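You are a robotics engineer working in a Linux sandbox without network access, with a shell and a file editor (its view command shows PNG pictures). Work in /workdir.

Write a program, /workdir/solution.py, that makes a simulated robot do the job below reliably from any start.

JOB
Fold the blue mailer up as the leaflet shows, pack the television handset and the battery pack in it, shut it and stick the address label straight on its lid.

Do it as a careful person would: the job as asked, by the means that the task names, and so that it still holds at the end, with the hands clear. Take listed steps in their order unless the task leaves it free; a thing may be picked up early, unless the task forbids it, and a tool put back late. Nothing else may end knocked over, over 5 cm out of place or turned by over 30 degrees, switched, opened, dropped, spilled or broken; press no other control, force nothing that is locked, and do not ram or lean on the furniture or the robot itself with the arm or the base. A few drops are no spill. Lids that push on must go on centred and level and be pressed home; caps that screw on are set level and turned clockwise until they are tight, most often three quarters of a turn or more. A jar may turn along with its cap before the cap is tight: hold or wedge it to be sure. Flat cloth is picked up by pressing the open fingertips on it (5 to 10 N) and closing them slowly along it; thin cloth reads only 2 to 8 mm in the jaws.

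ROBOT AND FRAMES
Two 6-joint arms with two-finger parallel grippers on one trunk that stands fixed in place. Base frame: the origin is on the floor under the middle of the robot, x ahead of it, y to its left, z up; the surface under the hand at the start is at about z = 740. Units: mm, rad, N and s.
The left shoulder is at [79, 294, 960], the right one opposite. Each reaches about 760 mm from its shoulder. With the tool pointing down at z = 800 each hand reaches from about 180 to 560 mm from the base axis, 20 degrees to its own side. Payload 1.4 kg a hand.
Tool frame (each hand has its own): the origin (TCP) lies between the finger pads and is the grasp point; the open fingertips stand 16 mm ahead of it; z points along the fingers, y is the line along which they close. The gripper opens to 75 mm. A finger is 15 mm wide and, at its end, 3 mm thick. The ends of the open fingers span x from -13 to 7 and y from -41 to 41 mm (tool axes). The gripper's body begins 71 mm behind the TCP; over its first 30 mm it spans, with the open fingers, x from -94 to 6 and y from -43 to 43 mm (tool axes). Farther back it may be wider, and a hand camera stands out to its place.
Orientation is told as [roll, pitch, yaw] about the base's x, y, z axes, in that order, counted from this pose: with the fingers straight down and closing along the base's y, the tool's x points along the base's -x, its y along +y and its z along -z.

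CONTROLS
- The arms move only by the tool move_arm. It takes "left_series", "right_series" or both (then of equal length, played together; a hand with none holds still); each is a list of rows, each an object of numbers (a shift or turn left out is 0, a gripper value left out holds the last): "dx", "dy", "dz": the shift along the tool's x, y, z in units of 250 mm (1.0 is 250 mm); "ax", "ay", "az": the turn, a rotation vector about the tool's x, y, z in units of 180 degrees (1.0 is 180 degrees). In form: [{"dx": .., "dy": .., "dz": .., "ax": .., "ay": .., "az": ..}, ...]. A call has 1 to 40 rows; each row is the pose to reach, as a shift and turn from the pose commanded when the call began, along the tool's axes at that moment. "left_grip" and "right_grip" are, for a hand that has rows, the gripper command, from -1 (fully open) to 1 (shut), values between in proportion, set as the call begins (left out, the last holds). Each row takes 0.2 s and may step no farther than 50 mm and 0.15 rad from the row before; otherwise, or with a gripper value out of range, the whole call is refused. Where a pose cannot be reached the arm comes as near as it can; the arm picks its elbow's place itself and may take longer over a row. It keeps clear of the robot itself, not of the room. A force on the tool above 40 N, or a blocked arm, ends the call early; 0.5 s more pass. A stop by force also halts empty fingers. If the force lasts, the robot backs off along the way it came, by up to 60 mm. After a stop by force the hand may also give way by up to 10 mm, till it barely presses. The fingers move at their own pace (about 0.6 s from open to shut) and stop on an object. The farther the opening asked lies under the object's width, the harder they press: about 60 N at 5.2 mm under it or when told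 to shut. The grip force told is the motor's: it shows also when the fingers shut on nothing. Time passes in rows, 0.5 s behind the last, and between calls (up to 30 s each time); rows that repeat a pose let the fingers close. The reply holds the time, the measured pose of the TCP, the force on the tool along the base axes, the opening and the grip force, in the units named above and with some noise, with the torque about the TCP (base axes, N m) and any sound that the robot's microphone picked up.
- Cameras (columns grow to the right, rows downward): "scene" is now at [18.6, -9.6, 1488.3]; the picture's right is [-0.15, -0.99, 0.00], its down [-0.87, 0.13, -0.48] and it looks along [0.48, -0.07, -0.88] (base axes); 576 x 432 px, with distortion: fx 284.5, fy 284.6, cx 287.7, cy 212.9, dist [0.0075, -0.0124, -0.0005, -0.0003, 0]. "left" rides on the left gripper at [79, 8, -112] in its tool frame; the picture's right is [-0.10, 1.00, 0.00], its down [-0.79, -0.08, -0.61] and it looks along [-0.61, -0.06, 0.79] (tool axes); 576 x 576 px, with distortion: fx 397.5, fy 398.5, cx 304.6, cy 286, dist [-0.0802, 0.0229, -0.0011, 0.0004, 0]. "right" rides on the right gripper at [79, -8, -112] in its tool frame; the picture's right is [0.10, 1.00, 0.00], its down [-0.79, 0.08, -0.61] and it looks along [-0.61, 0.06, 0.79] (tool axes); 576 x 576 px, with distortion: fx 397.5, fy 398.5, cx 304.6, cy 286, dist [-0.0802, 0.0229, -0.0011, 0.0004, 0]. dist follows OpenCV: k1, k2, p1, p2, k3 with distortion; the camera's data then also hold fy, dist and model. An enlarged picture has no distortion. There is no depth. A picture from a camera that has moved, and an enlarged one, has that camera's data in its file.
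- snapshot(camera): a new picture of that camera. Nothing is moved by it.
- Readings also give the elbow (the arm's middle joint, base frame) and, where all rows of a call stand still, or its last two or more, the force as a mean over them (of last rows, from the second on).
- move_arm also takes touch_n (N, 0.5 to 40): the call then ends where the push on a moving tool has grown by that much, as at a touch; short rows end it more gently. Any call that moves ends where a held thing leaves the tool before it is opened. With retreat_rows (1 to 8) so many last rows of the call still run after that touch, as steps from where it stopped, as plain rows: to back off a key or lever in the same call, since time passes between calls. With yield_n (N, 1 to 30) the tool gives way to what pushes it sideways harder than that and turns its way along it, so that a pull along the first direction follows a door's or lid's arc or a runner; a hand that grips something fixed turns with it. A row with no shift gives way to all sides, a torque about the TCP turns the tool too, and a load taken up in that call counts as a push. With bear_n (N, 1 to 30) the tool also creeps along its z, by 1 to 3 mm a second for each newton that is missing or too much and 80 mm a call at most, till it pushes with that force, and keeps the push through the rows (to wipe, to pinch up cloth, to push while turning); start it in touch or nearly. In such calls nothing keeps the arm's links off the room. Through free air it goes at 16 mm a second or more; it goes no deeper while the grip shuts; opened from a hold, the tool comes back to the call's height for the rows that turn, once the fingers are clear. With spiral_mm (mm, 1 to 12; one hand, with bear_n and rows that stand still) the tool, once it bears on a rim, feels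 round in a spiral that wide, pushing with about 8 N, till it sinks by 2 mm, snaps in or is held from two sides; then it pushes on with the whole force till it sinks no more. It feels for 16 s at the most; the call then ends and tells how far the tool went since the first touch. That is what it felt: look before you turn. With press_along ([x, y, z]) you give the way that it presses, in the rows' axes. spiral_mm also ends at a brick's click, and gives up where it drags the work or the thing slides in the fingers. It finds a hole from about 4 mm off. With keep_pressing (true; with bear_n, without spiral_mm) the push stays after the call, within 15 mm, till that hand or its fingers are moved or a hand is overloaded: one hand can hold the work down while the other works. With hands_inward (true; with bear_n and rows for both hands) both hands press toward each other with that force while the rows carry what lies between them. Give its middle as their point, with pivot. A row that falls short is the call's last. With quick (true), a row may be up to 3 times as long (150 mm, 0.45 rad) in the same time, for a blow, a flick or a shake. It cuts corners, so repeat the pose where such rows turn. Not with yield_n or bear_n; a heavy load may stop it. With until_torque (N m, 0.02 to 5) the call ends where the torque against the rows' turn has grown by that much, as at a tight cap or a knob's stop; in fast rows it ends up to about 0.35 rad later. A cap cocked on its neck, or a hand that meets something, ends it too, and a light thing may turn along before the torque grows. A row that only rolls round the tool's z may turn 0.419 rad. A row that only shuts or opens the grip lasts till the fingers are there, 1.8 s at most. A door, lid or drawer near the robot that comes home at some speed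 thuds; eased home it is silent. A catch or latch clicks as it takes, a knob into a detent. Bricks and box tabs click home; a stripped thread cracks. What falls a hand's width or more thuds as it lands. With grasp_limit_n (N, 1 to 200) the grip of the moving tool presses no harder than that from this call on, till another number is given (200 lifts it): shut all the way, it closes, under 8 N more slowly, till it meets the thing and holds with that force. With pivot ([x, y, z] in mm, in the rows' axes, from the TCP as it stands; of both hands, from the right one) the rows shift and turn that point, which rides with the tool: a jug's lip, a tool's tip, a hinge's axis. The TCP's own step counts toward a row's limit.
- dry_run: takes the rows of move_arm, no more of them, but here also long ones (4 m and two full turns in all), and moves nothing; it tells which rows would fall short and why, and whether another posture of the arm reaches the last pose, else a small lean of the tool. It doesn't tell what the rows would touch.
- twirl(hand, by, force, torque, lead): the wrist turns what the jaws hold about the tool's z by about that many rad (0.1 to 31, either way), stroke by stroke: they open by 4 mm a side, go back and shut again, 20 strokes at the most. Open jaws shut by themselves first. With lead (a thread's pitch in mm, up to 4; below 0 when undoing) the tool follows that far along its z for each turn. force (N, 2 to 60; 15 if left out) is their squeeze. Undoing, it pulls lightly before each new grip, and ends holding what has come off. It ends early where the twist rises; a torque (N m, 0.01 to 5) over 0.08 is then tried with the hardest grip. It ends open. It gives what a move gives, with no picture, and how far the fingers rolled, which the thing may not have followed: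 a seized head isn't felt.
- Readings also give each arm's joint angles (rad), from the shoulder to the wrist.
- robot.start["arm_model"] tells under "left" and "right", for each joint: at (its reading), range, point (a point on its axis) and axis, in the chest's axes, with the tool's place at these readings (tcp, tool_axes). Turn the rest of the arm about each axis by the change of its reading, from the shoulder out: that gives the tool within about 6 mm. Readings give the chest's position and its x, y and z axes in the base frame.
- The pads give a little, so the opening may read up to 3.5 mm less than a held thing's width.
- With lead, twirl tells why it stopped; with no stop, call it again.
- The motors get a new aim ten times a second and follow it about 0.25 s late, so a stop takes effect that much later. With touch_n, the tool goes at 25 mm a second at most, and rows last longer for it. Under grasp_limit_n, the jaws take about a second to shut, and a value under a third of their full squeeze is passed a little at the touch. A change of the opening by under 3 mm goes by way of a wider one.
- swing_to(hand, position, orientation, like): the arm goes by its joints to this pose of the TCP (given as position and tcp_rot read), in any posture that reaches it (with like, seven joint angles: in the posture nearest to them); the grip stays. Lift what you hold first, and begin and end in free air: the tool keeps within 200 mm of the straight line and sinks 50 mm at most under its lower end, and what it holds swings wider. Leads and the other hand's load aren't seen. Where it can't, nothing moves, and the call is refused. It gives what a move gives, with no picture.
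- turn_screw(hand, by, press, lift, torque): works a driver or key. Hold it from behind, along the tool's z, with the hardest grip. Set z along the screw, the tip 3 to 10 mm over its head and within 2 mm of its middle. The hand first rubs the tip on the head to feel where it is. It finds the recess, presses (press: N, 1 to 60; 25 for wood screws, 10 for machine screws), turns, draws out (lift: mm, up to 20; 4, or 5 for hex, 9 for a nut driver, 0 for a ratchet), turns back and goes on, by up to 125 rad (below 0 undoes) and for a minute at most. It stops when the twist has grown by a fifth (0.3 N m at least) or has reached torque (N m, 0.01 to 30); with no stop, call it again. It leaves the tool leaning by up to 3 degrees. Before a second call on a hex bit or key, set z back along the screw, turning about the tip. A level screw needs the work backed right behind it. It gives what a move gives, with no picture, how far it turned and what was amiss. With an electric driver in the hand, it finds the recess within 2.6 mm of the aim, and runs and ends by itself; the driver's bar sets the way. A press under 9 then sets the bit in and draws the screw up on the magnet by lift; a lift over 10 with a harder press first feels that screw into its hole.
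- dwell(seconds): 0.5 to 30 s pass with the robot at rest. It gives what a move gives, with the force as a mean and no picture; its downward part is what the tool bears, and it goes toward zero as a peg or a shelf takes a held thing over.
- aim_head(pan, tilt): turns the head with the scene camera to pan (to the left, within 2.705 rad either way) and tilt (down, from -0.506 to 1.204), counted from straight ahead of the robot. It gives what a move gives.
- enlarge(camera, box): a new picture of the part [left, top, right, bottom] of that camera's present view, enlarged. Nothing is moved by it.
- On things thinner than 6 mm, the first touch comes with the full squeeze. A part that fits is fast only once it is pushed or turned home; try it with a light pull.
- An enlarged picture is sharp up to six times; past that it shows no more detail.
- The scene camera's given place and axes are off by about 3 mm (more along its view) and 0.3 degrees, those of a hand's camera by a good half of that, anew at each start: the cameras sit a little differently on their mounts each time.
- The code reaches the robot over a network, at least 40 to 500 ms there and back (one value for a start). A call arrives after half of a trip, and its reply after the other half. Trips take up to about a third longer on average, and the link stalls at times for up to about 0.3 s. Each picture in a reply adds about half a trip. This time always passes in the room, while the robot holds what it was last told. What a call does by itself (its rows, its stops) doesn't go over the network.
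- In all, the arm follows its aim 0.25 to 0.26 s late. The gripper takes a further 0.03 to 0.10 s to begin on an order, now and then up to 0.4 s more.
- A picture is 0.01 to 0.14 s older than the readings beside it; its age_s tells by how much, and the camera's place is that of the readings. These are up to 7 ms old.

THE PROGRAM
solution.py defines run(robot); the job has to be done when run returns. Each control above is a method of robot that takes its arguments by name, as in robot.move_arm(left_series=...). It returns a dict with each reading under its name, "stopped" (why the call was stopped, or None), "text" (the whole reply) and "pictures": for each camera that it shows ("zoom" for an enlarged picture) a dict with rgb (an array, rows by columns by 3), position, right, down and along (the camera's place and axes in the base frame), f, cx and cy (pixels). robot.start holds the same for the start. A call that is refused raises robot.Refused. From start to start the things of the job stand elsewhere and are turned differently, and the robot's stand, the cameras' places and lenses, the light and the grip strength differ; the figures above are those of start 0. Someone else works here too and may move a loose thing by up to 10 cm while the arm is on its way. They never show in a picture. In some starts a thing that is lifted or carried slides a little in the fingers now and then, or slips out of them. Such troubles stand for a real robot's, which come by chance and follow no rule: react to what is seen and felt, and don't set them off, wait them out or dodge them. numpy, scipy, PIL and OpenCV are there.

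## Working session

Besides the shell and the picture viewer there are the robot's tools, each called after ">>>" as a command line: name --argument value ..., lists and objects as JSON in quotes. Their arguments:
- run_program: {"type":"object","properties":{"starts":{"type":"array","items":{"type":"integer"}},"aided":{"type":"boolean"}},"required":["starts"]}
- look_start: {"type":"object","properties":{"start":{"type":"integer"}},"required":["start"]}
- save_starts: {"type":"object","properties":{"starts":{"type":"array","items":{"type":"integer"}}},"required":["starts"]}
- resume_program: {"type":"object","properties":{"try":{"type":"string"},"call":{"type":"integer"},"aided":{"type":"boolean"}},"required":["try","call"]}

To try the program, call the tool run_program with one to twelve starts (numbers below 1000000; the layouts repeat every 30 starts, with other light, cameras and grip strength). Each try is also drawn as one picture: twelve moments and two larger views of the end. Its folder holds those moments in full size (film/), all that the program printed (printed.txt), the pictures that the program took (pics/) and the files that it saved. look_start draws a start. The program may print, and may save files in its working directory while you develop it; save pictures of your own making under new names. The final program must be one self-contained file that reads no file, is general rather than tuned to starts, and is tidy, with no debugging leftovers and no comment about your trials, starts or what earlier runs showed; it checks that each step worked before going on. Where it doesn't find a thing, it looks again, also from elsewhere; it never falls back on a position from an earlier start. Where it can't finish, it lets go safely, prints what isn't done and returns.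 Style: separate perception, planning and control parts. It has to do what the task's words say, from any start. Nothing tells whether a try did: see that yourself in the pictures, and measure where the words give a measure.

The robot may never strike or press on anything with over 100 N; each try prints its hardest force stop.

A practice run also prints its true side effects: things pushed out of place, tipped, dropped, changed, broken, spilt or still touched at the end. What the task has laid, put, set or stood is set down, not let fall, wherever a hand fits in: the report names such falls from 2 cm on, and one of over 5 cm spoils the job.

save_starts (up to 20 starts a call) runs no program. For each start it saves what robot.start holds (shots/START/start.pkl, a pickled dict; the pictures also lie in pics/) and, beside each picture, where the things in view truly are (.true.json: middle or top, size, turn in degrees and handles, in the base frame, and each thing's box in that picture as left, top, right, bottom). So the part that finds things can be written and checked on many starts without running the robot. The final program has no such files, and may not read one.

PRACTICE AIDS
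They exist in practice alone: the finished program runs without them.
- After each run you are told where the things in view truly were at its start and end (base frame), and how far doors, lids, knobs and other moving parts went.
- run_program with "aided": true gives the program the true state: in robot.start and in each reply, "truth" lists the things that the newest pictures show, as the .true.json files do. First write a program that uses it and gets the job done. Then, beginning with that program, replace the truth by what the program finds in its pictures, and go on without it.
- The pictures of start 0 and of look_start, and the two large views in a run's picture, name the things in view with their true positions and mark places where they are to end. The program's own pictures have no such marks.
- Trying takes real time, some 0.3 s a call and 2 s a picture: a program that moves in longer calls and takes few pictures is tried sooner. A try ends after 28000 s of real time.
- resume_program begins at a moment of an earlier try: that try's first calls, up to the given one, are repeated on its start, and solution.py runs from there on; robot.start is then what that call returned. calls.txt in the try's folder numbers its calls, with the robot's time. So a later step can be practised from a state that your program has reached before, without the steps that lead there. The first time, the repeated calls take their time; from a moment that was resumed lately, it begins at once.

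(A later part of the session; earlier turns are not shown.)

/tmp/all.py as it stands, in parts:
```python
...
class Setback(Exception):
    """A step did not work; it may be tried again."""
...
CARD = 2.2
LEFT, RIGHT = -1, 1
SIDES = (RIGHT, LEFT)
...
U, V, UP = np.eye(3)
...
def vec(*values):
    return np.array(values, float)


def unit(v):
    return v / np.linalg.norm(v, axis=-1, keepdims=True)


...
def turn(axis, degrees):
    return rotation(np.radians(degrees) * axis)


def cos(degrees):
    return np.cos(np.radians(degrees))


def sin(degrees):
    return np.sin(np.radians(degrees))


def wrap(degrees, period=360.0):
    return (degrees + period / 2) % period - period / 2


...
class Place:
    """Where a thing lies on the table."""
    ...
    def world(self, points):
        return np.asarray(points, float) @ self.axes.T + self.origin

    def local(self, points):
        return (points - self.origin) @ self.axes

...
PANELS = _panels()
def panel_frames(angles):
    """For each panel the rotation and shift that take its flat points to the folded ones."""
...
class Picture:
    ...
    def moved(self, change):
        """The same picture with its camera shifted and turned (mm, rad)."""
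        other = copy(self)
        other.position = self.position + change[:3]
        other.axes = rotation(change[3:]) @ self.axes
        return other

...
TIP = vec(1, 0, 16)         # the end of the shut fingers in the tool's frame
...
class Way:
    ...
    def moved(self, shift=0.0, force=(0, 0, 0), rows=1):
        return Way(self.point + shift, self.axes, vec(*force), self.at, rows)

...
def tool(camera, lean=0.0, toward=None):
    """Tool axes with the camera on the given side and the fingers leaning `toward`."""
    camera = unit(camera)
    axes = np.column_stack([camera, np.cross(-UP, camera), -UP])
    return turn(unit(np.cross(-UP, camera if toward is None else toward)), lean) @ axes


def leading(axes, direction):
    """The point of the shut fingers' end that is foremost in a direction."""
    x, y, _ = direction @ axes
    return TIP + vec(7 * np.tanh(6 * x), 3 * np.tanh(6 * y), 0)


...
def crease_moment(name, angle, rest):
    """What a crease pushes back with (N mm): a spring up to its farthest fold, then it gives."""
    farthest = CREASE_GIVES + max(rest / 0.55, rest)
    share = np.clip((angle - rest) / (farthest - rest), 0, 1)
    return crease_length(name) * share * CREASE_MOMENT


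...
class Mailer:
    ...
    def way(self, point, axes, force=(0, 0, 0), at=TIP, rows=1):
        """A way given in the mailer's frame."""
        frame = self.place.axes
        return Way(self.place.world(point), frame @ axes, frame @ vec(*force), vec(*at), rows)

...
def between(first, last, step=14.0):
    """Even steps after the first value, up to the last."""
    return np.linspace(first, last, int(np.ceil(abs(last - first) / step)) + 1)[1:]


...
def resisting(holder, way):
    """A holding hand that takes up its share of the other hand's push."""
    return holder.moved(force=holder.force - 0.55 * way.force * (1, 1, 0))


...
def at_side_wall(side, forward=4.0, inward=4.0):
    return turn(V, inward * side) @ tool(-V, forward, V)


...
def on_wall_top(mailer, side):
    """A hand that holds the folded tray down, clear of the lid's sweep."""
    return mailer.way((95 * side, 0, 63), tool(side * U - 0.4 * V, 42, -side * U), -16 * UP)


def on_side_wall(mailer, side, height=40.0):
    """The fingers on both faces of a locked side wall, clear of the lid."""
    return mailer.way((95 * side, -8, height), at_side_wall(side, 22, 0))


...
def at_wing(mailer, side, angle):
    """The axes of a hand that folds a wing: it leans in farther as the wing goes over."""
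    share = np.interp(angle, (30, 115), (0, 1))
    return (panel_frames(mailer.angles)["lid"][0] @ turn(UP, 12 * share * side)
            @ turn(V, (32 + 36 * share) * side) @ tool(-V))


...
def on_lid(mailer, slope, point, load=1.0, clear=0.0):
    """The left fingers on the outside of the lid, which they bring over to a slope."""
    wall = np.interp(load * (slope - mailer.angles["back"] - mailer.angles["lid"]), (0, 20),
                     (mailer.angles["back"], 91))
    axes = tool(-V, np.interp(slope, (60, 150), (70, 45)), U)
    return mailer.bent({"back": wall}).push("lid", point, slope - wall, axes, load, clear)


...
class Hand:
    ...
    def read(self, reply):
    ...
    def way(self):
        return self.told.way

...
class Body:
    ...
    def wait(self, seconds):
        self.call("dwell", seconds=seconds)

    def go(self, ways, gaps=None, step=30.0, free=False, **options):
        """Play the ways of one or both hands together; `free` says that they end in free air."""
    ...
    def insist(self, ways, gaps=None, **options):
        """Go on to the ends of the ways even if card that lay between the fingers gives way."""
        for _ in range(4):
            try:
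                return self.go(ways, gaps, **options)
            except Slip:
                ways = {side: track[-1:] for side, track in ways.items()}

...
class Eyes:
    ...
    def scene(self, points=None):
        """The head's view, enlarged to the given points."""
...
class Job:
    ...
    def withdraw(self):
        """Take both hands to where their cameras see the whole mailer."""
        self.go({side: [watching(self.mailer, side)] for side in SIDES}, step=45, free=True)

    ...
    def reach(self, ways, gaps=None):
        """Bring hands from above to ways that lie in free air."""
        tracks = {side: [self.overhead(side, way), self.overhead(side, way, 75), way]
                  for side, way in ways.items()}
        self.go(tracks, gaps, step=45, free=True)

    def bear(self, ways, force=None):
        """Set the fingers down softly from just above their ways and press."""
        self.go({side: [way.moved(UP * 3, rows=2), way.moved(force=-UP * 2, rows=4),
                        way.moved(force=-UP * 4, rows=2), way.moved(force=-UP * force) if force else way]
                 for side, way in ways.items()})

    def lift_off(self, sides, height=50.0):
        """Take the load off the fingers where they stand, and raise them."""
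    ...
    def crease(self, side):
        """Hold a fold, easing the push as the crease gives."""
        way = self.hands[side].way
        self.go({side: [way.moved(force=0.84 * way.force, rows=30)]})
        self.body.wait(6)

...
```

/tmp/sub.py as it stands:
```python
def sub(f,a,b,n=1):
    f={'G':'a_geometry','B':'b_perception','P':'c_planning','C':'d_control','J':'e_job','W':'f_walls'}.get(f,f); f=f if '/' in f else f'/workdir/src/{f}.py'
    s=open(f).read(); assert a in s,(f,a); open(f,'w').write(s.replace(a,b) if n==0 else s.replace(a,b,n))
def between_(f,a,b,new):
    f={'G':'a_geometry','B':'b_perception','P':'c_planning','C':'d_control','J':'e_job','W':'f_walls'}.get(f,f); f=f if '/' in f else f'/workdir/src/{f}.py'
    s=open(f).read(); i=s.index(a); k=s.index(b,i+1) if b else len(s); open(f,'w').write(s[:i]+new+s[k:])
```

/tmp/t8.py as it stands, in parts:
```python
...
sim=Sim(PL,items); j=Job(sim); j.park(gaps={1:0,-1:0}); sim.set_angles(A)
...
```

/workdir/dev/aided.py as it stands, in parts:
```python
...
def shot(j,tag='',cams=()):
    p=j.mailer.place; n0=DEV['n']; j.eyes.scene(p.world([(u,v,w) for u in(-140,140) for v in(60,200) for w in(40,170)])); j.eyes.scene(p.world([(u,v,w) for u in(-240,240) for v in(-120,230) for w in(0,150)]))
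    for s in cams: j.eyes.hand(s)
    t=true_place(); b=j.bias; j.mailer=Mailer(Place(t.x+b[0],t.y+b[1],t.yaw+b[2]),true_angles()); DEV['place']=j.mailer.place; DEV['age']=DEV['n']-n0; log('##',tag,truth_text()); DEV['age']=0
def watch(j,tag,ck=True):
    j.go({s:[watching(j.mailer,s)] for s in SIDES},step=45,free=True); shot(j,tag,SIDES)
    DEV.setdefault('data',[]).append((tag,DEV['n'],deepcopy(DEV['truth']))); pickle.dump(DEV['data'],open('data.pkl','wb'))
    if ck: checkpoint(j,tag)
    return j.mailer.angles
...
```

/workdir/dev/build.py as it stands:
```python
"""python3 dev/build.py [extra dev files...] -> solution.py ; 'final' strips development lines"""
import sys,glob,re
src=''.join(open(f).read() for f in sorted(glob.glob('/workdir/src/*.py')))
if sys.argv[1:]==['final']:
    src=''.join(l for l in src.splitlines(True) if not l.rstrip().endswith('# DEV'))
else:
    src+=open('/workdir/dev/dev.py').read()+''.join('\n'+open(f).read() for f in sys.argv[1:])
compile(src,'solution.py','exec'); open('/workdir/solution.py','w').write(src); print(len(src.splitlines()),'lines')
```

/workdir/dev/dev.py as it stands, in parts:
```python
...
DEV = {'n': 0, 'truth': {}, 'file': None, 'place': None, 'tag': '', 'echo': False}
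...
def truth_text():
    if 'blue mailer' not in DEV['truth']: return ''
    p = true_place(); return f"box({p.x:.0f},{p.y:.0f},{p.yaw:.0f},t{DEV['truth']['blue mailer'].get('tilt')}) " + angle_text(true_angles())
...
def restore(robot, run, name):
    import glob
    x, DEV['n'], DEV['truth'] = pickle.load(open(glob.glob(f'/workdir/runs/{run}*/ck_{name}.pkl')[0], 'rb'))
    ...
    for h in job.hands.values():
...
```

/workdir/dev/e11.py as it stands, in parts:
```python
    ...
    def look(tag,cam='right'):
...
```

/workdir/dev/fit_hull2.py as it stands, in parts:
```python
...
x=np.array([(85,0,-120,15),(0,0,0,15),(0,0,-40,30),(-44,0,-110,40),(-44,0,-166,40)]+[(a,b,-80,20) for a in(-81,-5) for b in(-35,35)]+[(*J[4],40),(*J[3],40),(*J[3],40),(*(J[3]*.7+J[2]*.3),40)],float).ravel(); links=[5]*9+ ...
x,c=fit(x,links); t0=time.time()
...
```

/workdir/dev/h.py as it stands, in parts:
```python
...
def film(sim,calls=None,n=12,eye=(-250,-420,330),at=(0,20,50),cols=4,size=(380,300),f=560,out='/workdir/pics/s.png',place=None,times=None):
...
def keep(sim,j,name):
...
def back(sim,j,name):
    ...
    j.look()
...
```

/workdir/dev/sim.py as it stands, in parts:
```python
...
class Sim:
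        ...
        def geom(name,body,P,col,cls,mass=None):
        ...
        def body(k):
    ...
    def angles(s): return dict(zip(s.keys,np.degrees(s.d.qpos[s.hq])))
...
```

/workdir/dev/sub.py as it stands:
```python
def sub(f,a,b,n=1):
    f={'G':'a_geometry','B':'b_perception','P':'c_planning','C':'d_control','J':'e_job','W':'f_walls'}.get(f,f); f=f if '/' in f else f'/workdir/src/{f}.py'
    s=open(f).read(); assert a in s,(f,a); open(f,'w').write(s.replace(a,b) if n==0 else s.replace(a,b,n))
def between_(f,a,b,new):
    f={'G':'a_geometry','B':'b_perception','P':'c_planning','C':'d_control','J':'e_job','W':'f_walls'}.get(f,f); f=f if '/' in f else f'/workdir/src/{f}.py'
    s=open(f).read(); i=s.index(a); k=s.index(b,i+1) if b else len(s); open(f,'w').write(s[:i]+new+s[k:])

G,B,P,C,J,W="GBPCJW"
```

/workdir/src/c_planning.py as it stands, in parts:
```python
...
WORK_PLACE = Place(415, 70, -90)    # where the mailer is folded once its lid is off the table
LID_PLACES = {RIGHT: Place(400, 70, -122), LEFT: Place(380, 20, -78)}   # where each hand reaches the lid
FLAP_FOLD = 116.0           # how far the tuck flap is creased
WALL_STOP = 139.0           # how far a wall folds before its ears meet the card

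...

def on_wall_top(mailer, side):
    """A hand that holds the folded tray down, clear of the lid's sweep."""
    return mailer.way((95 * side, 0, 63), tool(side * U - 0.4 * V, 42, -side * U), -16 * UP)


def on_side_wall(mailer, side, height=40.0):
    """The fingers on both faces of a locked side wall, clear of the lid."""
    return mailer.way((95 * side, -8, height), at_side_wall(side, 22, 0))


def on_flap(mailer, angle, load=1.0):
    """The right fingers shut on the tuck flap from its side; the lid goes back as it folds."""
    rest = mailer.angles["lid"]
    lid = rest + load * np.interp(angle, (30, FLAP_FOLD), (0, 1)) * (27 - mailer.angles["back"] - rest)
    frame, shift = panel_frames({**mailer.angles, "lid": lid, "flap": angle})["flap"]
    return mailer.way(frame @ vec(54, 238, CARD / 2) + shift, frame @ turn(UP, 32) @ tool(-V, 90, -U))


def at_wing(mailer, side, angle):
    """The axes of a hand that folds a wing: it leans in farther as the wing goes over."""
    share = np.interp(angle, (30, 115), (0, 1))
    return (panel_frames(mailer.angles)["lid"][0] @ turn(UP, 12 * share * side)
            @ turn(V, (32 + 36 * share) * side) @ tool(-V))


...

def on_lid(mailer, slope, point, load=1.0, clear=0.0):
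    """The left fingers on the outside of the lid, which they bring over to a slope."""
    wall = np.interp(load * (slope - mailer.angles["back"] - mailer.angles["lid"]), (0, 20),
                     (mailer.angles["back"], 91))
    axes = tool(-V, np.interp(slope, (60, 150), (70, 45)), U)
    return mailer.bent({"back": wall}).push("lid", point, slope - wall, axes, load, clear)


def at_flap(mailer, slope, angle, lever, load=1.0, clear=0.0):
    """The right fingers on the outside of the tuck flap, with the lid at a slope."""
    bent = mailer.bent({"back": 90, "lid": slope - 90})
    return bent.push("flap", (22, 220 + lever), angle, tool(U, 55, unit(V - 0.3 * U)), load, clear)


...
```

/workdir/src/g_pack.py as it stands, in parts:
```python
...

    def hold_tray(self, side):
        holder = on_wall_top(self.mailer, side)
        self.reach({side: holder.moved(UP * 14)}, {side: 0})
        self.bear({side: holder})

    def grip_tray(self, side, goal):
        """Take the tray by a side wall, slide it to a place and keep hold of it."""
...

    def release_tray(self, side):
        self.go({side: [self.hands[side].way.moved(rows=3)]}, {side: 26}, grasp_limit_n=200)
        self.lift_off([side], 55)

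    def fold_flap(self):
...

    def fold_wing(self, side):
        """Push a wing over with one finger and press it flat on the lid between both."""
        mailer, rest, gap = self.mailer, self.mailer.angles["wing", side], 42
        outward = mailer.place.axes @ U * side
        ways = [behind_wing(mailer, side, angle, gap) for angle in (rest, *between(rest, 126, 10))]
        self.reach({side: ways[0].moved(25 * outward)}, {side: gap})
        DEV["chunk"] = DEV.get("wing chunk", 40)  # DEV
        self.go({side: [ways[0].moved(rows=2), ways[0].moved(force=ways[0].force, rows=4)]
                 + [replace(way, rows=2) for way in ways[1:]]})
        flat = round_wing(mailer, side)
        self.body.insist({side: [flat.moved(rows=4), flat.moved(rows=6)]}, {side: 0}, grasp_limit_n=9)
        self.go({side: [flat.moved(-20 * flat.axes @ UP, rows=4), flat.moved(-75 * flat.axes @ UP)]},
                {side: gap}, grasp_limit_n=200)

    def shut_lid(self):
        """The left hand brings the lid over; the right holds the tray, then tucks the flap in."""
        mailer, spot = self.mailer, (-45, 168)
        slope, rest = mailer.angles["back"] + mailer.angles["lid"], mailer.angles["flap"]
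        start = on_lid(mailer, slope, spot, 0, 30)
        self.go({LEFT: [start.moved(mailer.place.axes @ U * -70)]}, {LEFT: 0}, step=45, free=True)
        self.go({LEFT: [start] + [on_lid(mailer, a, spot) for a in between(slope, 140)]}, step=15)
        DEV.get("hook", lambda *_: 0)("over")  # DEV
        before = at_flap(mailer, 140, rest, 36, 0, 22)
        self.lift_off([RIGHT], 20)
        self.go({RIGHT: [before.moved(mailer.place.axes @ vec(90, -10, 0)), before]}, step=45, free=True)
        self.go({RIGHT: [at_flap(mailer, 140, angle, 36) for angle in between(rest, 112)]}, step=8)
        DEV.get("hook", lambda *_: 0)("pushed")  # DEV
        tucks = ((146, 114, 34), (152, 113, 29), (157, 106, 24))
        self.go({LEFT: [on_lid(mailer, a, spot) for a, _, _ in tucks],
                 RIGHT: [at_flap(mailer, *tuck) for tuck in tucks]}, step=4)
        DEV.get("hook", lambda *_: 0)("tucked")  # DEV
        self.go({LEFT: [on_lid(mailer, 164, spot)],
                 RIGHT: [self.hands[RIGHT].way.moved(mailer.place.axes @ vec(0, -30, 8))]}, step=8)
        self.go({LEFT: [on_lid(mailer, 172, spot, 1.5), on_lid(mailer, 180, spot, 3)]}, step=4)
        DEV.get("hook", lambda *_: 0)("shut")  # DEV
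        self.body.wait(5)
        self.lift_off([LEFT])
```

```bash
cd /workdir; python3 - <<'E'
exec(open('/workdir/dev/sub.py').read())
K='/workdir/src/g_pack.py'
between_(P,'def on_wall_top','def on_side_wall','')
between_(P,'def at_wing(','def on_lid(','''def at_lid_edge(side, skew):
    """Tool axes, in the flat blank's frame, of fingers that come at the lid from one side."""
    return turn(UP, skew * side) @ tool(-V, 90, -side * U)


def on_raised_wing(mailer, side, angle):
    """The fingers shut on a wing of the raised lid."""
    frame, shift = panel_frames({**mailer.angles, ("wing", side): angle})["wing", side]
    return mailer.way(frame @ vec(112 * side, 176, CARD / 2) + shift, frame @ at_lid_edge(side, 6))


def astride_lid(mailer, side, name, ahead, height, gap, push=0.0):
    """One finger behind the lid and the other over its inside, `ahead` mm past a crease."""
    spot, skew = ((45 * side, 228), 30) if name == "flap" else ((87 * side, 174), 18)
    inward = np.cross(PANELS[name].axis, UP)
    frame, shift = panel_frames(mailer.angles)["lid"]
    return mailer.way(frame @ (vec(*spot, height) + ahead * inward) + shift, frame @ at_lid_edge(side, skew),
                      frame @ inward * push, TIP + vec(0, side * gap / 2, 0), 2)


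''')
sub(P,'frame @ turn(UP, 32) @ tool(-V, 90, -U))','frame @ at_lid_edge(RIGHT, 32))')
sub(P,'LID_PLACES = {RIGHT: Place(400, 70, -122), LEFT: Place(380, 20, -78)}   # where each hand reaches the lid','''WING_PLACES = {RIGHT: Place(400, 50, -92), LEFT: Place(400, -30, -88)}   # where a hand can turn a wing
LID_PLACES = {RIGHT: Place(400, 70, -122), LEFT: Place(400, -50, -58)}   # where it can straddle the lid
WING_FOLD = 115.0           # how far a wing is turned before it is pressed flat''')
sub(P,'def at_flap(','''def before_tray(mailer, clear=0.0):
    """The right fingers against the front wall, where they keep the tray from sliding."""
    axes = tool(U, 38, unit(V - 0.3 * U))
    return mailer.way((-25, -57.5 - clear, 22), axes, at=leading(axes, V))


def at_flap(''')
between_(K,'    def hold_tray','    def release_tray','''    def grip_tray(self, side):
        mailer = self.mailer
        self.reach({side: on_side_wall(mailer, side, 80)}, {side: 44})
        self.go({side: [on_side_wall(mailer, side)]}, step=15)
        self.go({side: [on_side_wall(mailer, side).moved(rows=5)]}, {side: 0}, grasp_limit_n=40)
        if not 4 < self.hands[side].gap < 12:
            raise Setback("the fingers missed the tray's wall")

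    def slide_tray(self, side, goal):
        place = self.mailer.place
        start = vec(place.x, place.y, place.yaw)
        change = vec(goal.x - place.x, goal.y - place.y, wrap(goal.yaw - place.yaw))
        self.go({side: [on_side_wall(Mailer(Place(*start + change * share), {}), side).moved(force=-2 * UP)
                        for share in (0, 0.25, 0.5, 0.75, 1)]}, step=20)
        self.mailer.place = goal
        DEV["place"] = goal  # DEV

''')
between_(K,'    def fold_wing','    def shut_lid','''    def fold_wing(self, side):
        """Take a wing in the fingers and turn it past upright."""
        mailer, rest = self.mailer, self.mailer.angles["wing", side]
        grip = on_raised_wing(mailer, side, max(rest, 28))
        astride = grip.moved((on_raised_wing(mailer, side, rest).point - grip.point) * 1.5)
        self.go({side: [astride.moved(-55 * grip.axes @ UP)]}, {side: 46}, step=45, free=True)
        self.go({side: [astride]}, step=15)
        self.go({side: [grip.moved(rows=5)]}, {side: 0}, grasp_limit_n=25)
        self.go({side: [on_raised_wing(mailer, side, angle) for angle in between(max(rest, 28), WING_FOLD)]})
        self.body.wait(4)
        self.go({side: [on_raised_wing(mailer, side, angle) for angle in between(WING_FOLD, 58)]})
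        self.go({}, {side: 18}, grasp_limit_n=200)
        free = self.hands[side].way
        self.go({side: [free.moved(-70 * free.axes @ UP)]}, free=True)

    def flatten(self, side, name):
        """Push a wing or the flap over with one finger, and squeeze it onto the lid with both."""
        mailer, rest, holder = self.mailer, self.mailer.angles[name], self.hands[-side].way
        lever, moment = 33, crease_moment(name, 180, 0)
        ways = [astride_lid(mailer, side, name, -lever * cos(angle), lever * sin(angle), 54,
                            0.8 * crease_moment(name, angle, rest) / lever)
                for angle in (rest, *between(rest, 100))]
        before = ways[0].moved(mailer.place.axes @ panel_frames(mailer.angles)["lid"][0]
                               @ np.cross(UP, PANELS[name].axis) * 22)
        self.go({side: [before.moved(-55 * before.axes @ UP)]}, {side: 54}, step=45, free=True)
        self.go({side: [before] + ways, -side: [holder] + [resisting(holder, way) for way in ways]}, step=15)
        DEV.get("hook", lambda *_: 0)("upright")  # DEV
        ways = [astride_lid(mailer, side, name, ahead, 35, 40, share * moment / lever)
                for ahead, share in ((14, 0.8), (28, 0.6), (40, 0.3))]
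        self.body.insist({side: ways, -side: [resisting(holder, way) for way in ways]}, {side: 40}, step=15)
        DEV.get("hook", lambda *_: 0)("leaning")  # DEV
        flat = astride_lid(mailer, side, name, 36, 4, 0)
        self.body.insist({side: [flat.moved(rows=6)], -side: [holder]}, {side: FLAT_GAP})
        self.body.wait(10)
        DEV.get("hook", lambda *_: 0)("flat")  # DEV
        self.body.insist({side: [astride_lid(mailer, side, name, 10, 36, 50), before,
                                 before.moved(-55 * before.axes @ UP)]}, {side: 54})

''')
sub(P,'WALL_STOP = 139.0','FLAT_GAP = 9.0              # the opening at which a wing or the flap is squeezed onto the lid\nWALL_STOP = 139.0')
sub(K,'''        start = on_lid(mailer, slope, spot, 0, 30)
        self.go({LEFT: [start.moved(mailer.place.axes @ U * -70)]}, {LEFT: 0}, step=45, free=True)
        self.go({LEFT: [start] + [on_lid(mailer, a, spot) for a in between(slope, 140)]}, step=15)
''','''        start = on_lid(mailer, slope, spot, 0, 30)
        self.go({LEFT: [start.moved(mailer.place.axes @ U * -80)]}, {LEFT: 0}, step=45, free=True)
        self.reach({RIGHT: before_tray(mailer, 22)}, {RIGHT: 0})
        self.go({LEFT: [start], RIGHT: [before_tray(mailer)]}, step=15)
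        ways = [on_lid(mailer, a, spot) for a in between(slope, 140)]
        self.go({LEFT: ways, RIGHT: [resisting(before_tray(mailer), way) for way in ways]}, step=15)
''')
sub(K,'''        self.lift_off([RIGHT], 20)
        self.go({RIGHT: [before.moved(mailer.place.axes @ vec(90, -10, 0)), before]}, step=45, free=True)
''','''        self.go({RIGHT: [before_tray(mailer, 18), before_tray(mailer, 24).moved(UP * 50), before]}, free=True)
''')
sub(K,'mailer, spot = self.mailer, (-45, 168)','mailer, spot = self.mailer, (-30, 185)')
E
cat > /tmp/t15.py <<'E'
__name__='x'
exec(open('/tmp/t8.py').read())
DEV['quiet']+=('grip_tray','release','slide_tray'); sim.rec=True
sim.m.jnt_range[sim.hj,1]=np.radians([178 if k=='flap' or k[0]=='wing' else 140 for k in sim.keys])
if len(sys.argv)<2:
  back(sim,j,'packed'); n0=sim.n
  j.grip_tray(LEFT); j.slide_tray(LEFT,LID_PLACES[RIGHT]); j.fold_flap(); j.look()
  j.slide_tray(LEFT,WING_PLACES[RIGHT]); j.fold_wing(RIGHT); j.slide_tray(LEFT,LID_PLACES[RIGHT]); j.look(); keep(sim,j,'w1'); j.flatten(RIGHT,('wing',RIGHT)); j.look(); keep(sim,j,'w2')
  j.flatten(RIGHT,'flap'); j.look(); keep(sim,j,'w3'); print(truth_text())
  film(sim,(n0,sim.n),30,cols=6,size=(300,250),f=480,eye=(330,-230,330),at=(20,60,90))
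E
time python3 /tmp/t15.py 2>&1 | cut -c1-260
```

```text
[1] park<<module> t=2 |r[ 250 -331  245] P[ 0.   0.2 -0. ] g-0 |l[250 330 245] P[0.  0.  0.2] g-0 box(415,70,-86,t0)
[2] <module><<module> t=3 F=84 B=80 L=-41 Rfe=89 Rbe=89 Rw=24 Ro=90 Rt=90 Ri=90 Lfe=89 Lbe=89 Lo=90 Lt=90 Li=90
[3] aided_look<<module>
[4] withdraw<<module> t=6 |r[228 -41 127] P[1.  0.2 0.7] g-0 |l[-230  -41  128] P[-0.3  0.1  0.4] g-0
[7] grip_tray<<module> t=10 |l[-92  -8  42] P[-0.1  0.5 -1.8] g44 box(414,70,-86,t0)
[8] grip_tray<<module> t=12 |l[-94  -6  42] P[ 0.2  0.  -1.4] g8 box(416,69,-86,t0)   L.f+0>outerL:16 L.f+1>outerL:15 L.f-0>innerL:20 L.f-1>innerL:20
[9] slide_tray<<module> t=15 |l[-87  35  42] P[ 0.9  0.6 -3.7] g8 box(400,74,-122,t0)   L.f+0>outerL:21 L.f+1>outerL:22 L.f-0>innerL:20 L.f-1>innerL:21
[10] fold_flap<<module> t=17 |r[114 191 162] P[-0.5 -0.3 -0.1] g36 |l[-97  -9  41] P[ 0.1  0.7 -3.4] g8 box(400,73,-122,t0)   L.f+0>outerL:18 L.f+1>outerL:16 L.f-0>innerL:20 L.f-1>innerL:20
[11] fold_flap<<module> t=19 |r[ 53 159 138] P[0.4 0.2 0.3] g36 box(400,72,-122,t0)   L.f+0>outerL:18 L.f+1>outerL:15 L.f-0>innerL:20 L.f-1>innerL:20
[12] fold_flap<<module> t=21 |r[ 53 160 137] P[0.8 0.1 0.3] g2 box(401,72,-122,t0) L=-42   L.f+0>outerL:15 L.f+1>outerL:17 L.f-0>innerL:16 L.f-1>innerL:15 R.f+0>flap:22 R.f+1>flap:7 R.f+2>flap:3 R.f-0>flap:4 R.f-1>flap:10 R.f-2>flap:22
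[13] fold_flap<<module> t=25 |r[ 52 142 124] P[-0.8  1.  -0.8] g2 B=79 L=-49 T=113   L.f+0>outerL:15 L.f+1>outerL:15 L.f-0>innerL:14 L.f-1>innerL:15 R.f+0>flap:7 R.f+1>flap:5 R.f+2>flap:8 R.f-0>flap:8 R.f-1>flap:6 R.f-2>flap:6
[14] fold_flap<<module> t=35 |l[-98  -6  41] P[ 0.2  0.2 -2.4] g8 box(403,72,-122,t0) L=-48   L.f+0>outerL:15 L.f+1>outerL:15 L.f-0>innerL:19 L.f-1>innerL:19 R.f+0>flap:7 R.f+1>flap:5 R.f+2>flap:5 R.f-0>flap:5 R.f-1>flap:6 R.f-2>flap:5
[15] fold_flap<<module> t=37 |r[ 53 142 146] P[-0.9  0.5 -1.1] g2 box(403,71,-122,t0) B=80 L=-39 T=64   L.f+0>outerL:14 L.f+1>outerL:15 L.f-0>innerL:14 L.f-1>innerL:14 R.f+0>flap:6 R.f+1>flap:5 R.f+2>flap:5 R.f-0>flap:5 R.f-1>flap:6 R.f-2>flap:5
[16] fold_flap<<module> t=38 |r[ 54 142 146] P[-1.3  0.6 -1.2] g18 box(402,71,-122,t0) L=-41 T=65   L.f+0>outerL:15 L.f+1>outerL:16 L.f-0>innerL:15 L.f-1>innerL:15 R.f+0>flap:4 R.f+1>flap:5 R.f+2>flap:5 R.f-0>flap:5 R.f-1>flap:4 R.f-2>flap:4
[17] fold_flap<<module> t=40 |r[114 134 183] P[-1.8  0.4 -1.5] g18    L.f+0>outerL:20 L.f+1>outerL:21 L.f-0>innerL:15 L.f-1>innerL:15
[18] aided_look<<module>
[19] slide_tray<<module> t=43 |l[-59 -48  40] P[ 0.1  0.6 -2.8] g8 box(398,52,-92,t0)   L.f+0>outerL:22 L.f+1>outerL:23 L.f-0>innerL:19 L.f-1>innerL:19
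[20] fold_wing<<module> t=45 |r[160  94 128] P[-0.4  0.  -0.2] g46 box(397,52,-92,t0)   L.f+0>outerL:16 L.f+1>outerL:16 L.f-0>innerL:15 L.f-1>innerL:15
[21] fold_wing<<module> t=47 |r[108 104 107] P[ 1.  -0.1  0.6] g46 |l[-98 -13  40] P[ 0.4  0.7 -3.3] g8 box(396,53,-92,t0)   L.f+0>outerL:20 L.f+1>outerL:21 L.f-0>innerL:16 L.f-1>innerL:16
[22] fold_wing<<module> t=49 |r[107 103 110] P[ 1.1 -0.2  0.6] g2 box(397,52,-91,t0) T=66 Rw=28   L.f+0>outerL:16 L.f+1>outerL:15 L.f-0>innerL:14 L.f-1>innerL:15 R.f+0>wingR:5 R.f+1>wingR:10 R.f-0>wingR:8 R.f-1>wingR:8
   NEAR {'arms': (-11, 14, '4[-118,-8,-197]>5[-44,-3,-216]')}
[23] fold_wing<<module> t=53 |r[ 72  95 119] P[ 0.8  0.6 -1.7] g2 box(397,54,-92,t0) T=65 Rw=115   L.f+0>outerL:21 L.f+1>outerL:21 L.f-0>innerL:14 L.f-1>innerL:19 R.f+0>wingR:13 R.f+1>wingR:11 R.f-0>wingR:10 R.f-1>wingR:8
[24] fold_wing<<module> t=57 box(396,53,-92,t0)   L.f+0>outerL:20 L.f+1>outerL:21 L.f-0>innerL:15 L.f-1>innerL:14 R.f+0>wingR:8 R.f+1>wingR:8 R.f-0>wingR:9 R.f-1>wingR:8
[25] fold_wing<<module> t=60 |r[100  96 118] P[-0.2  0.4 -0.5] g2 |l[-95 -13  40] P[ 0.   0.6 -3. ] g8 box(396,50,-92,t0) Rw=58   L.f+0>outerL:21 L.f+1>outerL:21 L.f-0>innerL:14 L.f-1>innerL:14 R.f+0>wingR:7 R.f+1>wingR:11 R.f-0>wingR:8 R.f-1>wingR:8
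[26] fold_wing<<module> t=61 |r[100  96 118] P[-0.2  0.3 -0.5] g18 box(395,52,-92,t0) Rw=63   L.f+0>outerL:16 L.f+1>outerL:16 L.f-0>innerL:15 L.f-1>innerL:15 R.f+0>wingR:7 R.f+1>wingR:6 R.f-0>wingR:6 R.f-1>wingR:7
[27] fold_wing<<module> t=62 |r[137  66 170] P[-0.3  0.2 -0.6] g18 |l[-97 -14  40] P[ 0.3  0.8 -3.6] g8    L.f+0>outerL:16 L.f+1>outerL:16 L.f-0>innerL:15 L.f-1>innerL:15
[28] slide_tray<<module> t=65 |l[-108   36   40] P[ 0.4  0.9 -3.2] g8 box(396,72,-122,t0) B=81   L.f+0>outerL:22 L.f+1>outerL:21 L.f-0>innerL:20 L.f-1>innerL:20
[29] aided_look<<module>
[30] flatten<<module> t=67 |r[178 120 107] P[-0.4 -0.1  0.1] g54 |l[-96  -7  40] P[-0.1  0.7 -2.9] g8 box(398,72,-122,t0) B=80   L.f+0>outerL:16 L.f+1>outerL:15 L.f-0>innerL:14 L.f-1>innerL:15
[31] flatten<<module> t=70 |r[ 80 106 104] P[-1.   0.2 -0. ] g54 |l[-98  -7  40] P[ 1.1  0.7 -2.7] g8 box(401,73,-121,t0) B=82 Rw=99   L.f+0>outerL:16 L.f+1>outerL:16 L.f-0>innerL:15 L.f-1>innerL:15 R.f+0>wingR:2
[32] insist<flatten t=72 |r[ 47  99 111] P[-1.   0.3  0. ] g40 |l[-101   -7   39] P[ 1.3  0.8 -2.6] g8 box(403,76,-121,t0) B=80 Rw=132 Lo=91   L.f+0>outerL:20 L.f+1>outerL:20 L.f-0>innerL:20 L.f-1>innerL:20 R.f+0>wingR:4 R.f-0>lid:1 R.f-1>lid:1 R.f-2>lid:2
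[33] insist<flatten t=74 |r[ 51 106 100] P[0.1 0.3 0.3] g9 |l[-99  -7  39] P[ 0.2  0.7 -2.8] g8 box(401,74,-122,t0) B=81 Rw=168 Lo=90   L.f+0>outerL:15 L.f+1>outerL:15 L.f-0>innerL:14 L.f-1>innerL:14 R.f+0>wingR:3 R.f+2>flap:3 R.f-0>lid:4 R.f-1>lid:2
[34] flatten<<module> t=84 |r[ 51 108 101] P[-0.4  0.  -0.2] g9    L.f+0>outerL:17 L.f+1>outerL:15 L.f-0>innerL:19 L.f-1>innerL:19 R.f+0>wingR:3 R.f+2>flap:1 R.f-0>lid:4 R.f-1>lid:1
[35] insist<flatten t=87 |r[176 124 113] P[-0.7 -0.4 -0.2] g54 box(401,73,-122,t0) B=80 Rw=103   L.f+0>outerL:16 L.f+1>outerL:16 L.f-0>innerL:15 L.f-1>innerL:15 R.f+0>wingR:5 R.f-0>lid:2 R.f-1>lid:1 R.f-2>lid:3
[36] aided_look<<module>
[37] flatten<<module> t=88 |r[ 90 198 176] P[0.8 0.4 0.2] g54 box(400,73,-122,t0) Rw=102   L.f+0>outerL:16 L.f+1>outerL:16 L.f-0>innerL:15 L.f-1>innerL:15
[38] flatten<<module> t=92 |r[ 46 138 131] P[ 0.2 -0.6 -0.7] g54 |l[-94  -7  39] P[ 0.1  1.3 -2. ] g8 box(400,72,-122,t0) B=91 L=-39 T=67   L.f+0>outerL:19 L.f+1>outerL:16 L.f-0>innerL:20 L.f-1>innerL:20 R.f+0>flap:2
[39] insist<flatten t=94 |r[ 44 108 124] P[ 1.3 -0.5 -0.7] g40 box(400,73,-123,t0) L=-27 T=66   L.f+0>outerL:16 L.f+1>outerL:17 L.f-0>innerL:15 L.f-1>innerL:15 R.f+0>lid:7
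[40] insist<flatten t=96 |r[ 45 123 113] P[-0.3 -0.1 -0.1] g9 box(400,72,-122,t0) B=87 L=-38 T=65   L.f+0>outerL:19 L.f+1>outerL:16 L.f-0>innerL:20 L.f-1>innerL:20 R.f+0>lid:1 R.f+2>lid:2
[41] flatten<<module> t=106 |l[-94  -9  38] P[ 0.   0.7 -2.3] g8 box(399,73,-122,t0) B=86   L.f+0>outerL:20 L.f+1>outerL:14 L.f-0>innerL:20 L.f-1>innerL:20 R.f+2>lid:1
[42] insist<flatten t=108 |r[ 95 203 178] P[-1.3 -0.9 -0.5] g54 B=80 L=-41   L.f+0>outerL:17 L.f+1>outerL:14 L.f-0>innerL:19 L.f-1>innerL:19 R.f+0>lid:1
[43] aided_look<<module>
box(399,73,-122,t0) F=84 B=80 L=-41 T=65 Rfe=89 Rbe=89 Rw=102 Ro=90 Rt=90 Ri=90 Lfe=89 Lbe=89 Lo=90 Lt=90 Li=90
real	1m10.631s
user	1m10.123s
sys	0m0.360s
```

```bash
cd /workdir; python3 - <<'E'
exec(open('/workdir/dev/sub.py').read())
K='/workdir/src/g_pack.py'
sub(P,'at_side_wall(side, 22, 0))','at_side_wall(side, 32, 0))')
sub(P,'WING_FOLD = 115.0','WING_FOLD = 110.0')
E
cat > /tmp/t15.py <<'E'
__name__='x'
exec(open('/tmp/t8.py').read())
DEV['quiet']+=('grip_tray','release','slide_tray'); sim.rec=True
sim.m.jnt_range[sim.hj,1]=np.radians([178 if k=='flap' or k[0]=='wing' else 140 for k in sim.keys])
if len(sys.argv)<2:
  back(sim,j,'packed'); n0=sim.n; old=log
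  def log(*a):
    if 'NEAR' in str(a[0]): old(*a)
  j.grip_tray(LEFT); j.slide_tray(LEFT,LID_PLACES[RIGHT]); j.fold_flap(); j.look()
  for s in SIDES:
    if s==LEFT: j.grip_tray(-s)
    j.slide_tray(-s,WING_PLACES[s]); j.fold_wing(s); j.slide_tray(-s,LID_PLACES[s]); j.look(); print(truth_text()); j.flatten(s,('wing',s)); j.look(); print(truth_text())
    j.slide_tray(-s,Place(400,20,-90) if s==RIGHT else Place(400,20,-75)); j.release_tray(-s); j.withdraw(); j.look()
  keep(sim,j,'lid'); log=old
back(sim,j,'lid'); n0=sim.n
j.shut_lid(); j.body.wait(2); j.look(); print(truth_text())
film(sim,(n0,sim.n),24,cols=6,size=(300,250),f=520,eye=(380,-230,260),at=(0,0,80))
E
time python3 /tmp/t15.py 2>&1 | cut -c1-260 | tail -n +5
```

```text
box(400,71,-122,t0) F=84 B=80 L=-41 T=65 Rfe=89 Rbe=89 Rw=60 Ro=90 Rt=90 Ri=90 Lfe=89 Lbe=89 Lo=90 Lt=90 Li=90
box(405,70,-122,t0) F=84 B=80 L=-41 T=65 Rfe=89 Rbe=89 Rw=102 Ro=90 Rt=90 Ri=90 Lfe=89 Lbe=89 Lo=90 Lt=90 Li=90
box(402,-52,-58,t0) F=84 B=80 L=-41 T=65 Rfe=89 Rbe=89 Rw=102 Ro=90 Rt=90 Ri=90 Lfe=89 Lbe=89 Lw=59 Lo=90 Lt=90 Li=90
box(406,-51,-58,t0) F=84 B=80 L=-41 T=65 Rfe=89 Rbe=89 Rw=102 Ro=90 Rt=90 Ri=90 Lfe=89 Lbe=89 Lw=102 Lo=90 Lt=90 Li=90
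[69] shut_lid<<module> t=156 |l[-109  144   77] P[-0.9  0.1  0.2] g-0
[71] shut_lid<<module> t=163 |r[-31 -59  22] P[ 0.4  0.2 -0.7] g-0 |l[-30 145  80] P[-0.5  0.1  0.1] g-0 box(404,18,-76,t0) F=87 B=81   R.f-0>front:1 R.wrist2>plate:7
[72] shut_lid<<module> t=167 |r[-30 -66  16] P[0.5 1.8 1. ] g-0 |l[-26  20 117] P[ 0.4 -3.4 -2.8] g-0 box(403,18,-76,t31) F=91 B=91 L=-24   L.f+0>lid:9 L.f+3>lid:3 L.f-3>lid:2 R.f-0>front:3 R.f-2>front:5
   NEAR {'arms': (1, 2, '5[89,0,-35]>5[-54,-4,-30]')}
[73] shut_lid<<module> t=169 |r[ 14 -65 145] P[ 0.3 -0.2 -0.6] g-0 |l[-34   1 105] P[ 0.5 -1.   0.2] g-0 box(370,9,-43,t14) F=84 L=-28   L.body>lid:2 L.f+0>lid:3,back:4 L.f+3>lid:3 L.f-0>lid:4 L.f-3>lid:2 R.f-0>front:5 R.f-2>front:4
[74] shut_lid<<module> t=172 |r[ 16 -34 101] P[ 0.1 -0.1 -0.2] g-0    L.body>lid:1 L.f-0>lid:1
[75] shut_lid<<module> t=174 |r[ 14 -37  92] P[ 0.1  0.3 -0.5] g-0 |l[-36  -8  84] P[ 1.3 -0.8 -1.3] g-0 box(369,7,-43,t15) L=-26   L.body>lid:1 L.f-0>lid:2,back:2
[76] shut_lid<<module> t=176 |r[ 16 -79  86] P[ 0.1  0.6 -0.7] g-0 |l[-36  -9  75] P[ 1.4 -1.  -1.4] g-0 box(366,6,-41,t13) L=-27   L.body>lid:1 L.f-0>back:3
[77] shut_lid<<module> t=178 |l[-54 -26  32] P[ 1.1 -0.5 -1.1] g-0 box(353,-1,-34,t6) L=-29   L.body>lid:2 L.f-0>back:4
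[78] shut_lid<<module> t=183    L.body>lid:1 R.wrist2>plate:0
[80] <module> t=187 box(348,-3,-31,t6) L=-26   L.body>lid:1 R.wrist2>plate:1
[81] aided_look<<module>
box(348,-3,-31,t6) F=84 B=91 L=-26 T=65 Rfe=89 Rbe=89 Rw=102 Ro=90 Rt=90 Ri=90 Lfe=89 Lbe=89 Lw=102 Lo=90 Lt=90 Li=90
real	1m45.993s
user	1m45.897s
sys	0m0.174s
```

```bash
cd /workdir; python3 - <<'E'
exec(open('/workdir/dev/sub.py').read())
K='/workdir/src/g_pack.py'
between_(P,'def before_tray','def at_flap(','''def on_wall_top(mailer, side):
    """A finger laid across a side wall's top, where it holds the tray down clear of the lid."""
    axes = turn(UP, -20 * side) @ tool(-V, 68, -side * U)
    return mailer.way((98 * side, 2, 63), axes, -16 * UP, TIP + vec(0, -4.7 * side, -9))


''')
sub(K,'''        self.reach({RIGHT: before_tray(mailer, 22)}, {RIGHT: 0})
        self.go({LEFT: [start], RIGHT: [before_tray(mailer)]}, step=15)
        ways = [on_lid(mailer, a, spot) for a in between(slope, 140)]
        self.go({LEFT: ways, RIGHT: [resisting(before_tray(mailer), way) for way in ways]}, step=15)
''','''        holder = on_wall_top(mailer, RIGHT)
        self.reach({RIGHT: holder.moved(UP * 14)}, {RIGHT: 0})
        self.bear({RIGHT: holder})
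        self.go({LEFT: [start] + [on_lid(mailer, a, spot) for a in between(slope, 140)]}, step=15)
''')
sub(K,'''        self.go({RIGHT: [before_tray(mailer, 18), before_tray(mailer, 24).moved(UP * 50), before]}, free=True)
''','''        self.lift_off([RIGHT], 15)
        self.go({RIGHT: [before.moved(mailer.place.axes @ vec(110, -5, 0)), before]}, step=45, free=True)
''')
E
time python3 /tmp/t15.py x 2>&1 | cut -c1-260 | tail -n +5
```

```text
[6] shut_lid<<module> t=8 |r[232 -40 130] P[-0.9 -0.2 -0.8] g26 |l[-109  144   77] P[-0.9  0.1  0.2] g-0 box(403,18,-76,t0) T=65 Rw=102 Lw=102
[9] shut_lid<<module> t=18 |r[88 15 64] P[  2.1  -2.7 -15.5] g-0 |l[-27  11 112] P[-0.7 -2.4 -1.7] g-0 box(407,14,-71,t0) B=91 L=45 Rw=103 Ro=89 Rt=91 Ri=89   L.f+0>lid:4 L.f-0>lid:2 L.f-3>lid:1 R.f-0>topR:19
[11] shut_lid<<module> t=26 |r[ 14 -66 144] P[-0.   0.4 -0.4] g-0 |l[-29   8 110] P[-0.1 -1.8 -1.5] g-0 box(404,14,-70,t0) L=46 Rw=102 Rt=90 Ri=90   L.f+0>lid:3 R.f+0>wingR:1
[12] shut_lid<<module> t=28 |r[ 17 -39  97] P[-0.1  1.8 -0.2] g-0 |l[-30   5 108] P[-0.1 -1.5 -0.9] g-0 box(408,15,-68,t0) L=50 T=107 Ro=90   L.f+0>lid:3 R.f+0>flap:2 R.f-0>flap:4
[13] shut_lid<<module> t=31 |r[ 21 -46  81] P[-0.4  1.7  1. ] g-0 |l[-28  -1  96] P[ 1.2 -1.4 -3.6] g-0 box(411,16,-66,t0) F=81 L=63 T=95   L.f+0>lid:4 R.f-0>flap:4
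[14] shut_lid<<module> t=32 |r[ 18 -78  88] P[-0.  -0.8  0.6] g-0 |l[-28  -4  89] P[ 1.1 -1.1 -3.9] g-0 F=80 L=69 T=94   L.f+0>lid:5 R.f-0>flap:3
[15] shut_lid<<module> t=34 |l[-26  -8  76] P[  3.2  -0.7 -11.9] g-0 L=80 T=93 Rw=104   L.f+0>lid:16
[16] shut_lid<<module> t=40 |l[-25  -7  73] P[  1.1  -0.8 -10.1] g-0 L=82 T=92 Rw=112   L.f+0>lid:14
[18] <module> t=43 F=84 L=46 T=65 Rw=102
[19] aided_look<<module>
box(411,16,-66,t0) F=84 B=91 L=46 T=65 Rfe=89 Rbe=89 Rw=102 Ro=90 Rt=90 Ri=90 Lfe=89 Lbe=89 Lw=102 Lo=90 Lt=90 Li=90
real	0m20.098s
user	0m19.926s
sys	0m0.231s
```

```bash
cd /workdir; cat >> /tmp/t15.py <<'E'
F=[x for x in sim.frames if x[1]==n0+11][-1]; sim.d.qpos[:]=F[2]; mujoco.mj_forward(sim.m,sim.d); P_=sim.place()[0]
print({(sim.m.geom(c.geom1).name,sim.m.geom(c.geom2).name):P_.local(c.pos*1000).round().tolist() for c in sim.d.contact})
E
python3 /tmp/t15.py x 2>&1 | tail -1
```

```text
{('table', 'base0'): [90.0, -53.0, -0.0], ('table', 'base1'): [93.0, 53.0, -0.0], ('table', 'base2'): [-97.0, 53.0, -0.0], ('left_f+0', 'lid'): [-34.0, -15.0, 71.0], ('base0', 'television'): [69.0, -44.0, 2.0], ('base0', 'battery'): [-90.0, -53.0, 2.0], ('front', 'flap'): [-62.0, -57.0, 22.0], ('front', 'battery'): [-31.0, -53.0, 2.0], ('front_earR', 'topR'): [97.0, -40.0, 61.0], ('front_earL', 'topL'): [-97.0, -40.0, 61.0], ('back', 'topR'): [94.0, 52.0, 61.0], ('back', 'innerR'): [93.0, 52.0, 61.0], ('back', 'topL'): [-94.0, 52.0, 61.0], ('back', 'innerL'): [-93.0, 52.0, 61.0], ('wingR', 'television'): [69.0, -1.0, 20.0], ('innerL', 'battery'): [-91.0, -48.0, 4.0], ('television', 'battery'): [-31.0, -8.0, 2.0]}
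```

View /workdir/pics/s.png

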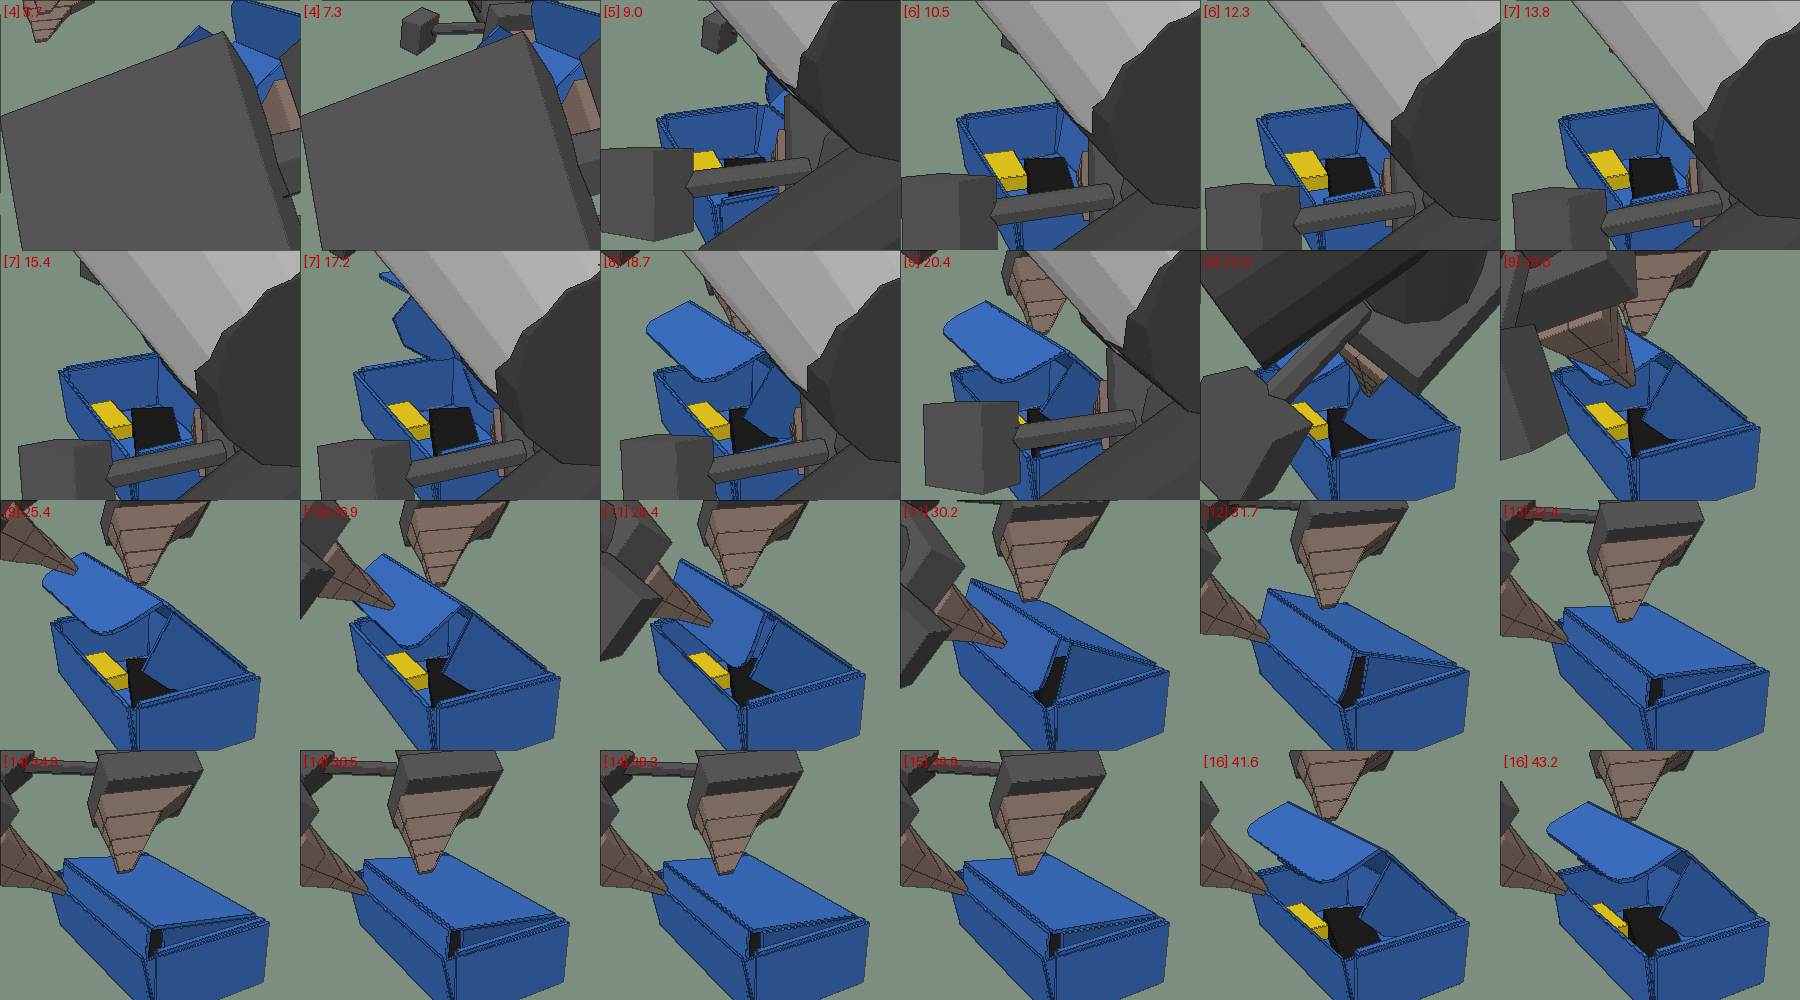

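```bash
cd /workdir; python3 - <<'E'
exec(open('/workdir/dev/sub.py').read())
K='/workdir/src/g_pack.py'
sub(K,'''        self.body.wait(10)
        DEV.get("hook", lambda *_: 0)("flat")''','''        self.body.wait(2)
        DEV.get("hook", lambda *_: 0)("flat")''')
sub(K,'self.mailer, (-30, 185)','self.mailer, (-18, 188)')
E
cat > dev/r10.py <<'E'
@guarded
def run(robot):
    DEV['quiet']=('scene','hand','park','checkpoint','bear','watch','calibrate','reach','lift_off','grip_tray','release_tray'); DEV['plan']=1
    j=restore(robot,'076','flap')
    def hook(tag):
        p=j.mailer.place; j.eyes.scene(p.world([(u,v,w) for u in(-140,140) for v in(-70,150) for w in(0,170)])); log('##',tag,truth_text())
    for s in SIDES:
        j.grip_tray(-s); j.slide_tray(-s,WING_PLACES[s]); j.fold_wing(s); j.slide_tray(-s,LID_PLACES[s]); shot(j,'turned',[s]); j.flatten(s,('wing',s)); shot(j,'flat',[s])
        j.slide_tray(-s,Place(400,20,-90) if s==RIGHT else Place(400,30,-75)); j.release_tray(-s); watch(j,'wing%d'%s)
    DEV['hook']=hook
    j.shut_lid(); j.body.wait(3); hook('after'); watch(j,'end')
E
python3 dev/build.py dev/aided.py dev/r10.py
```

```text
1881 lines
```

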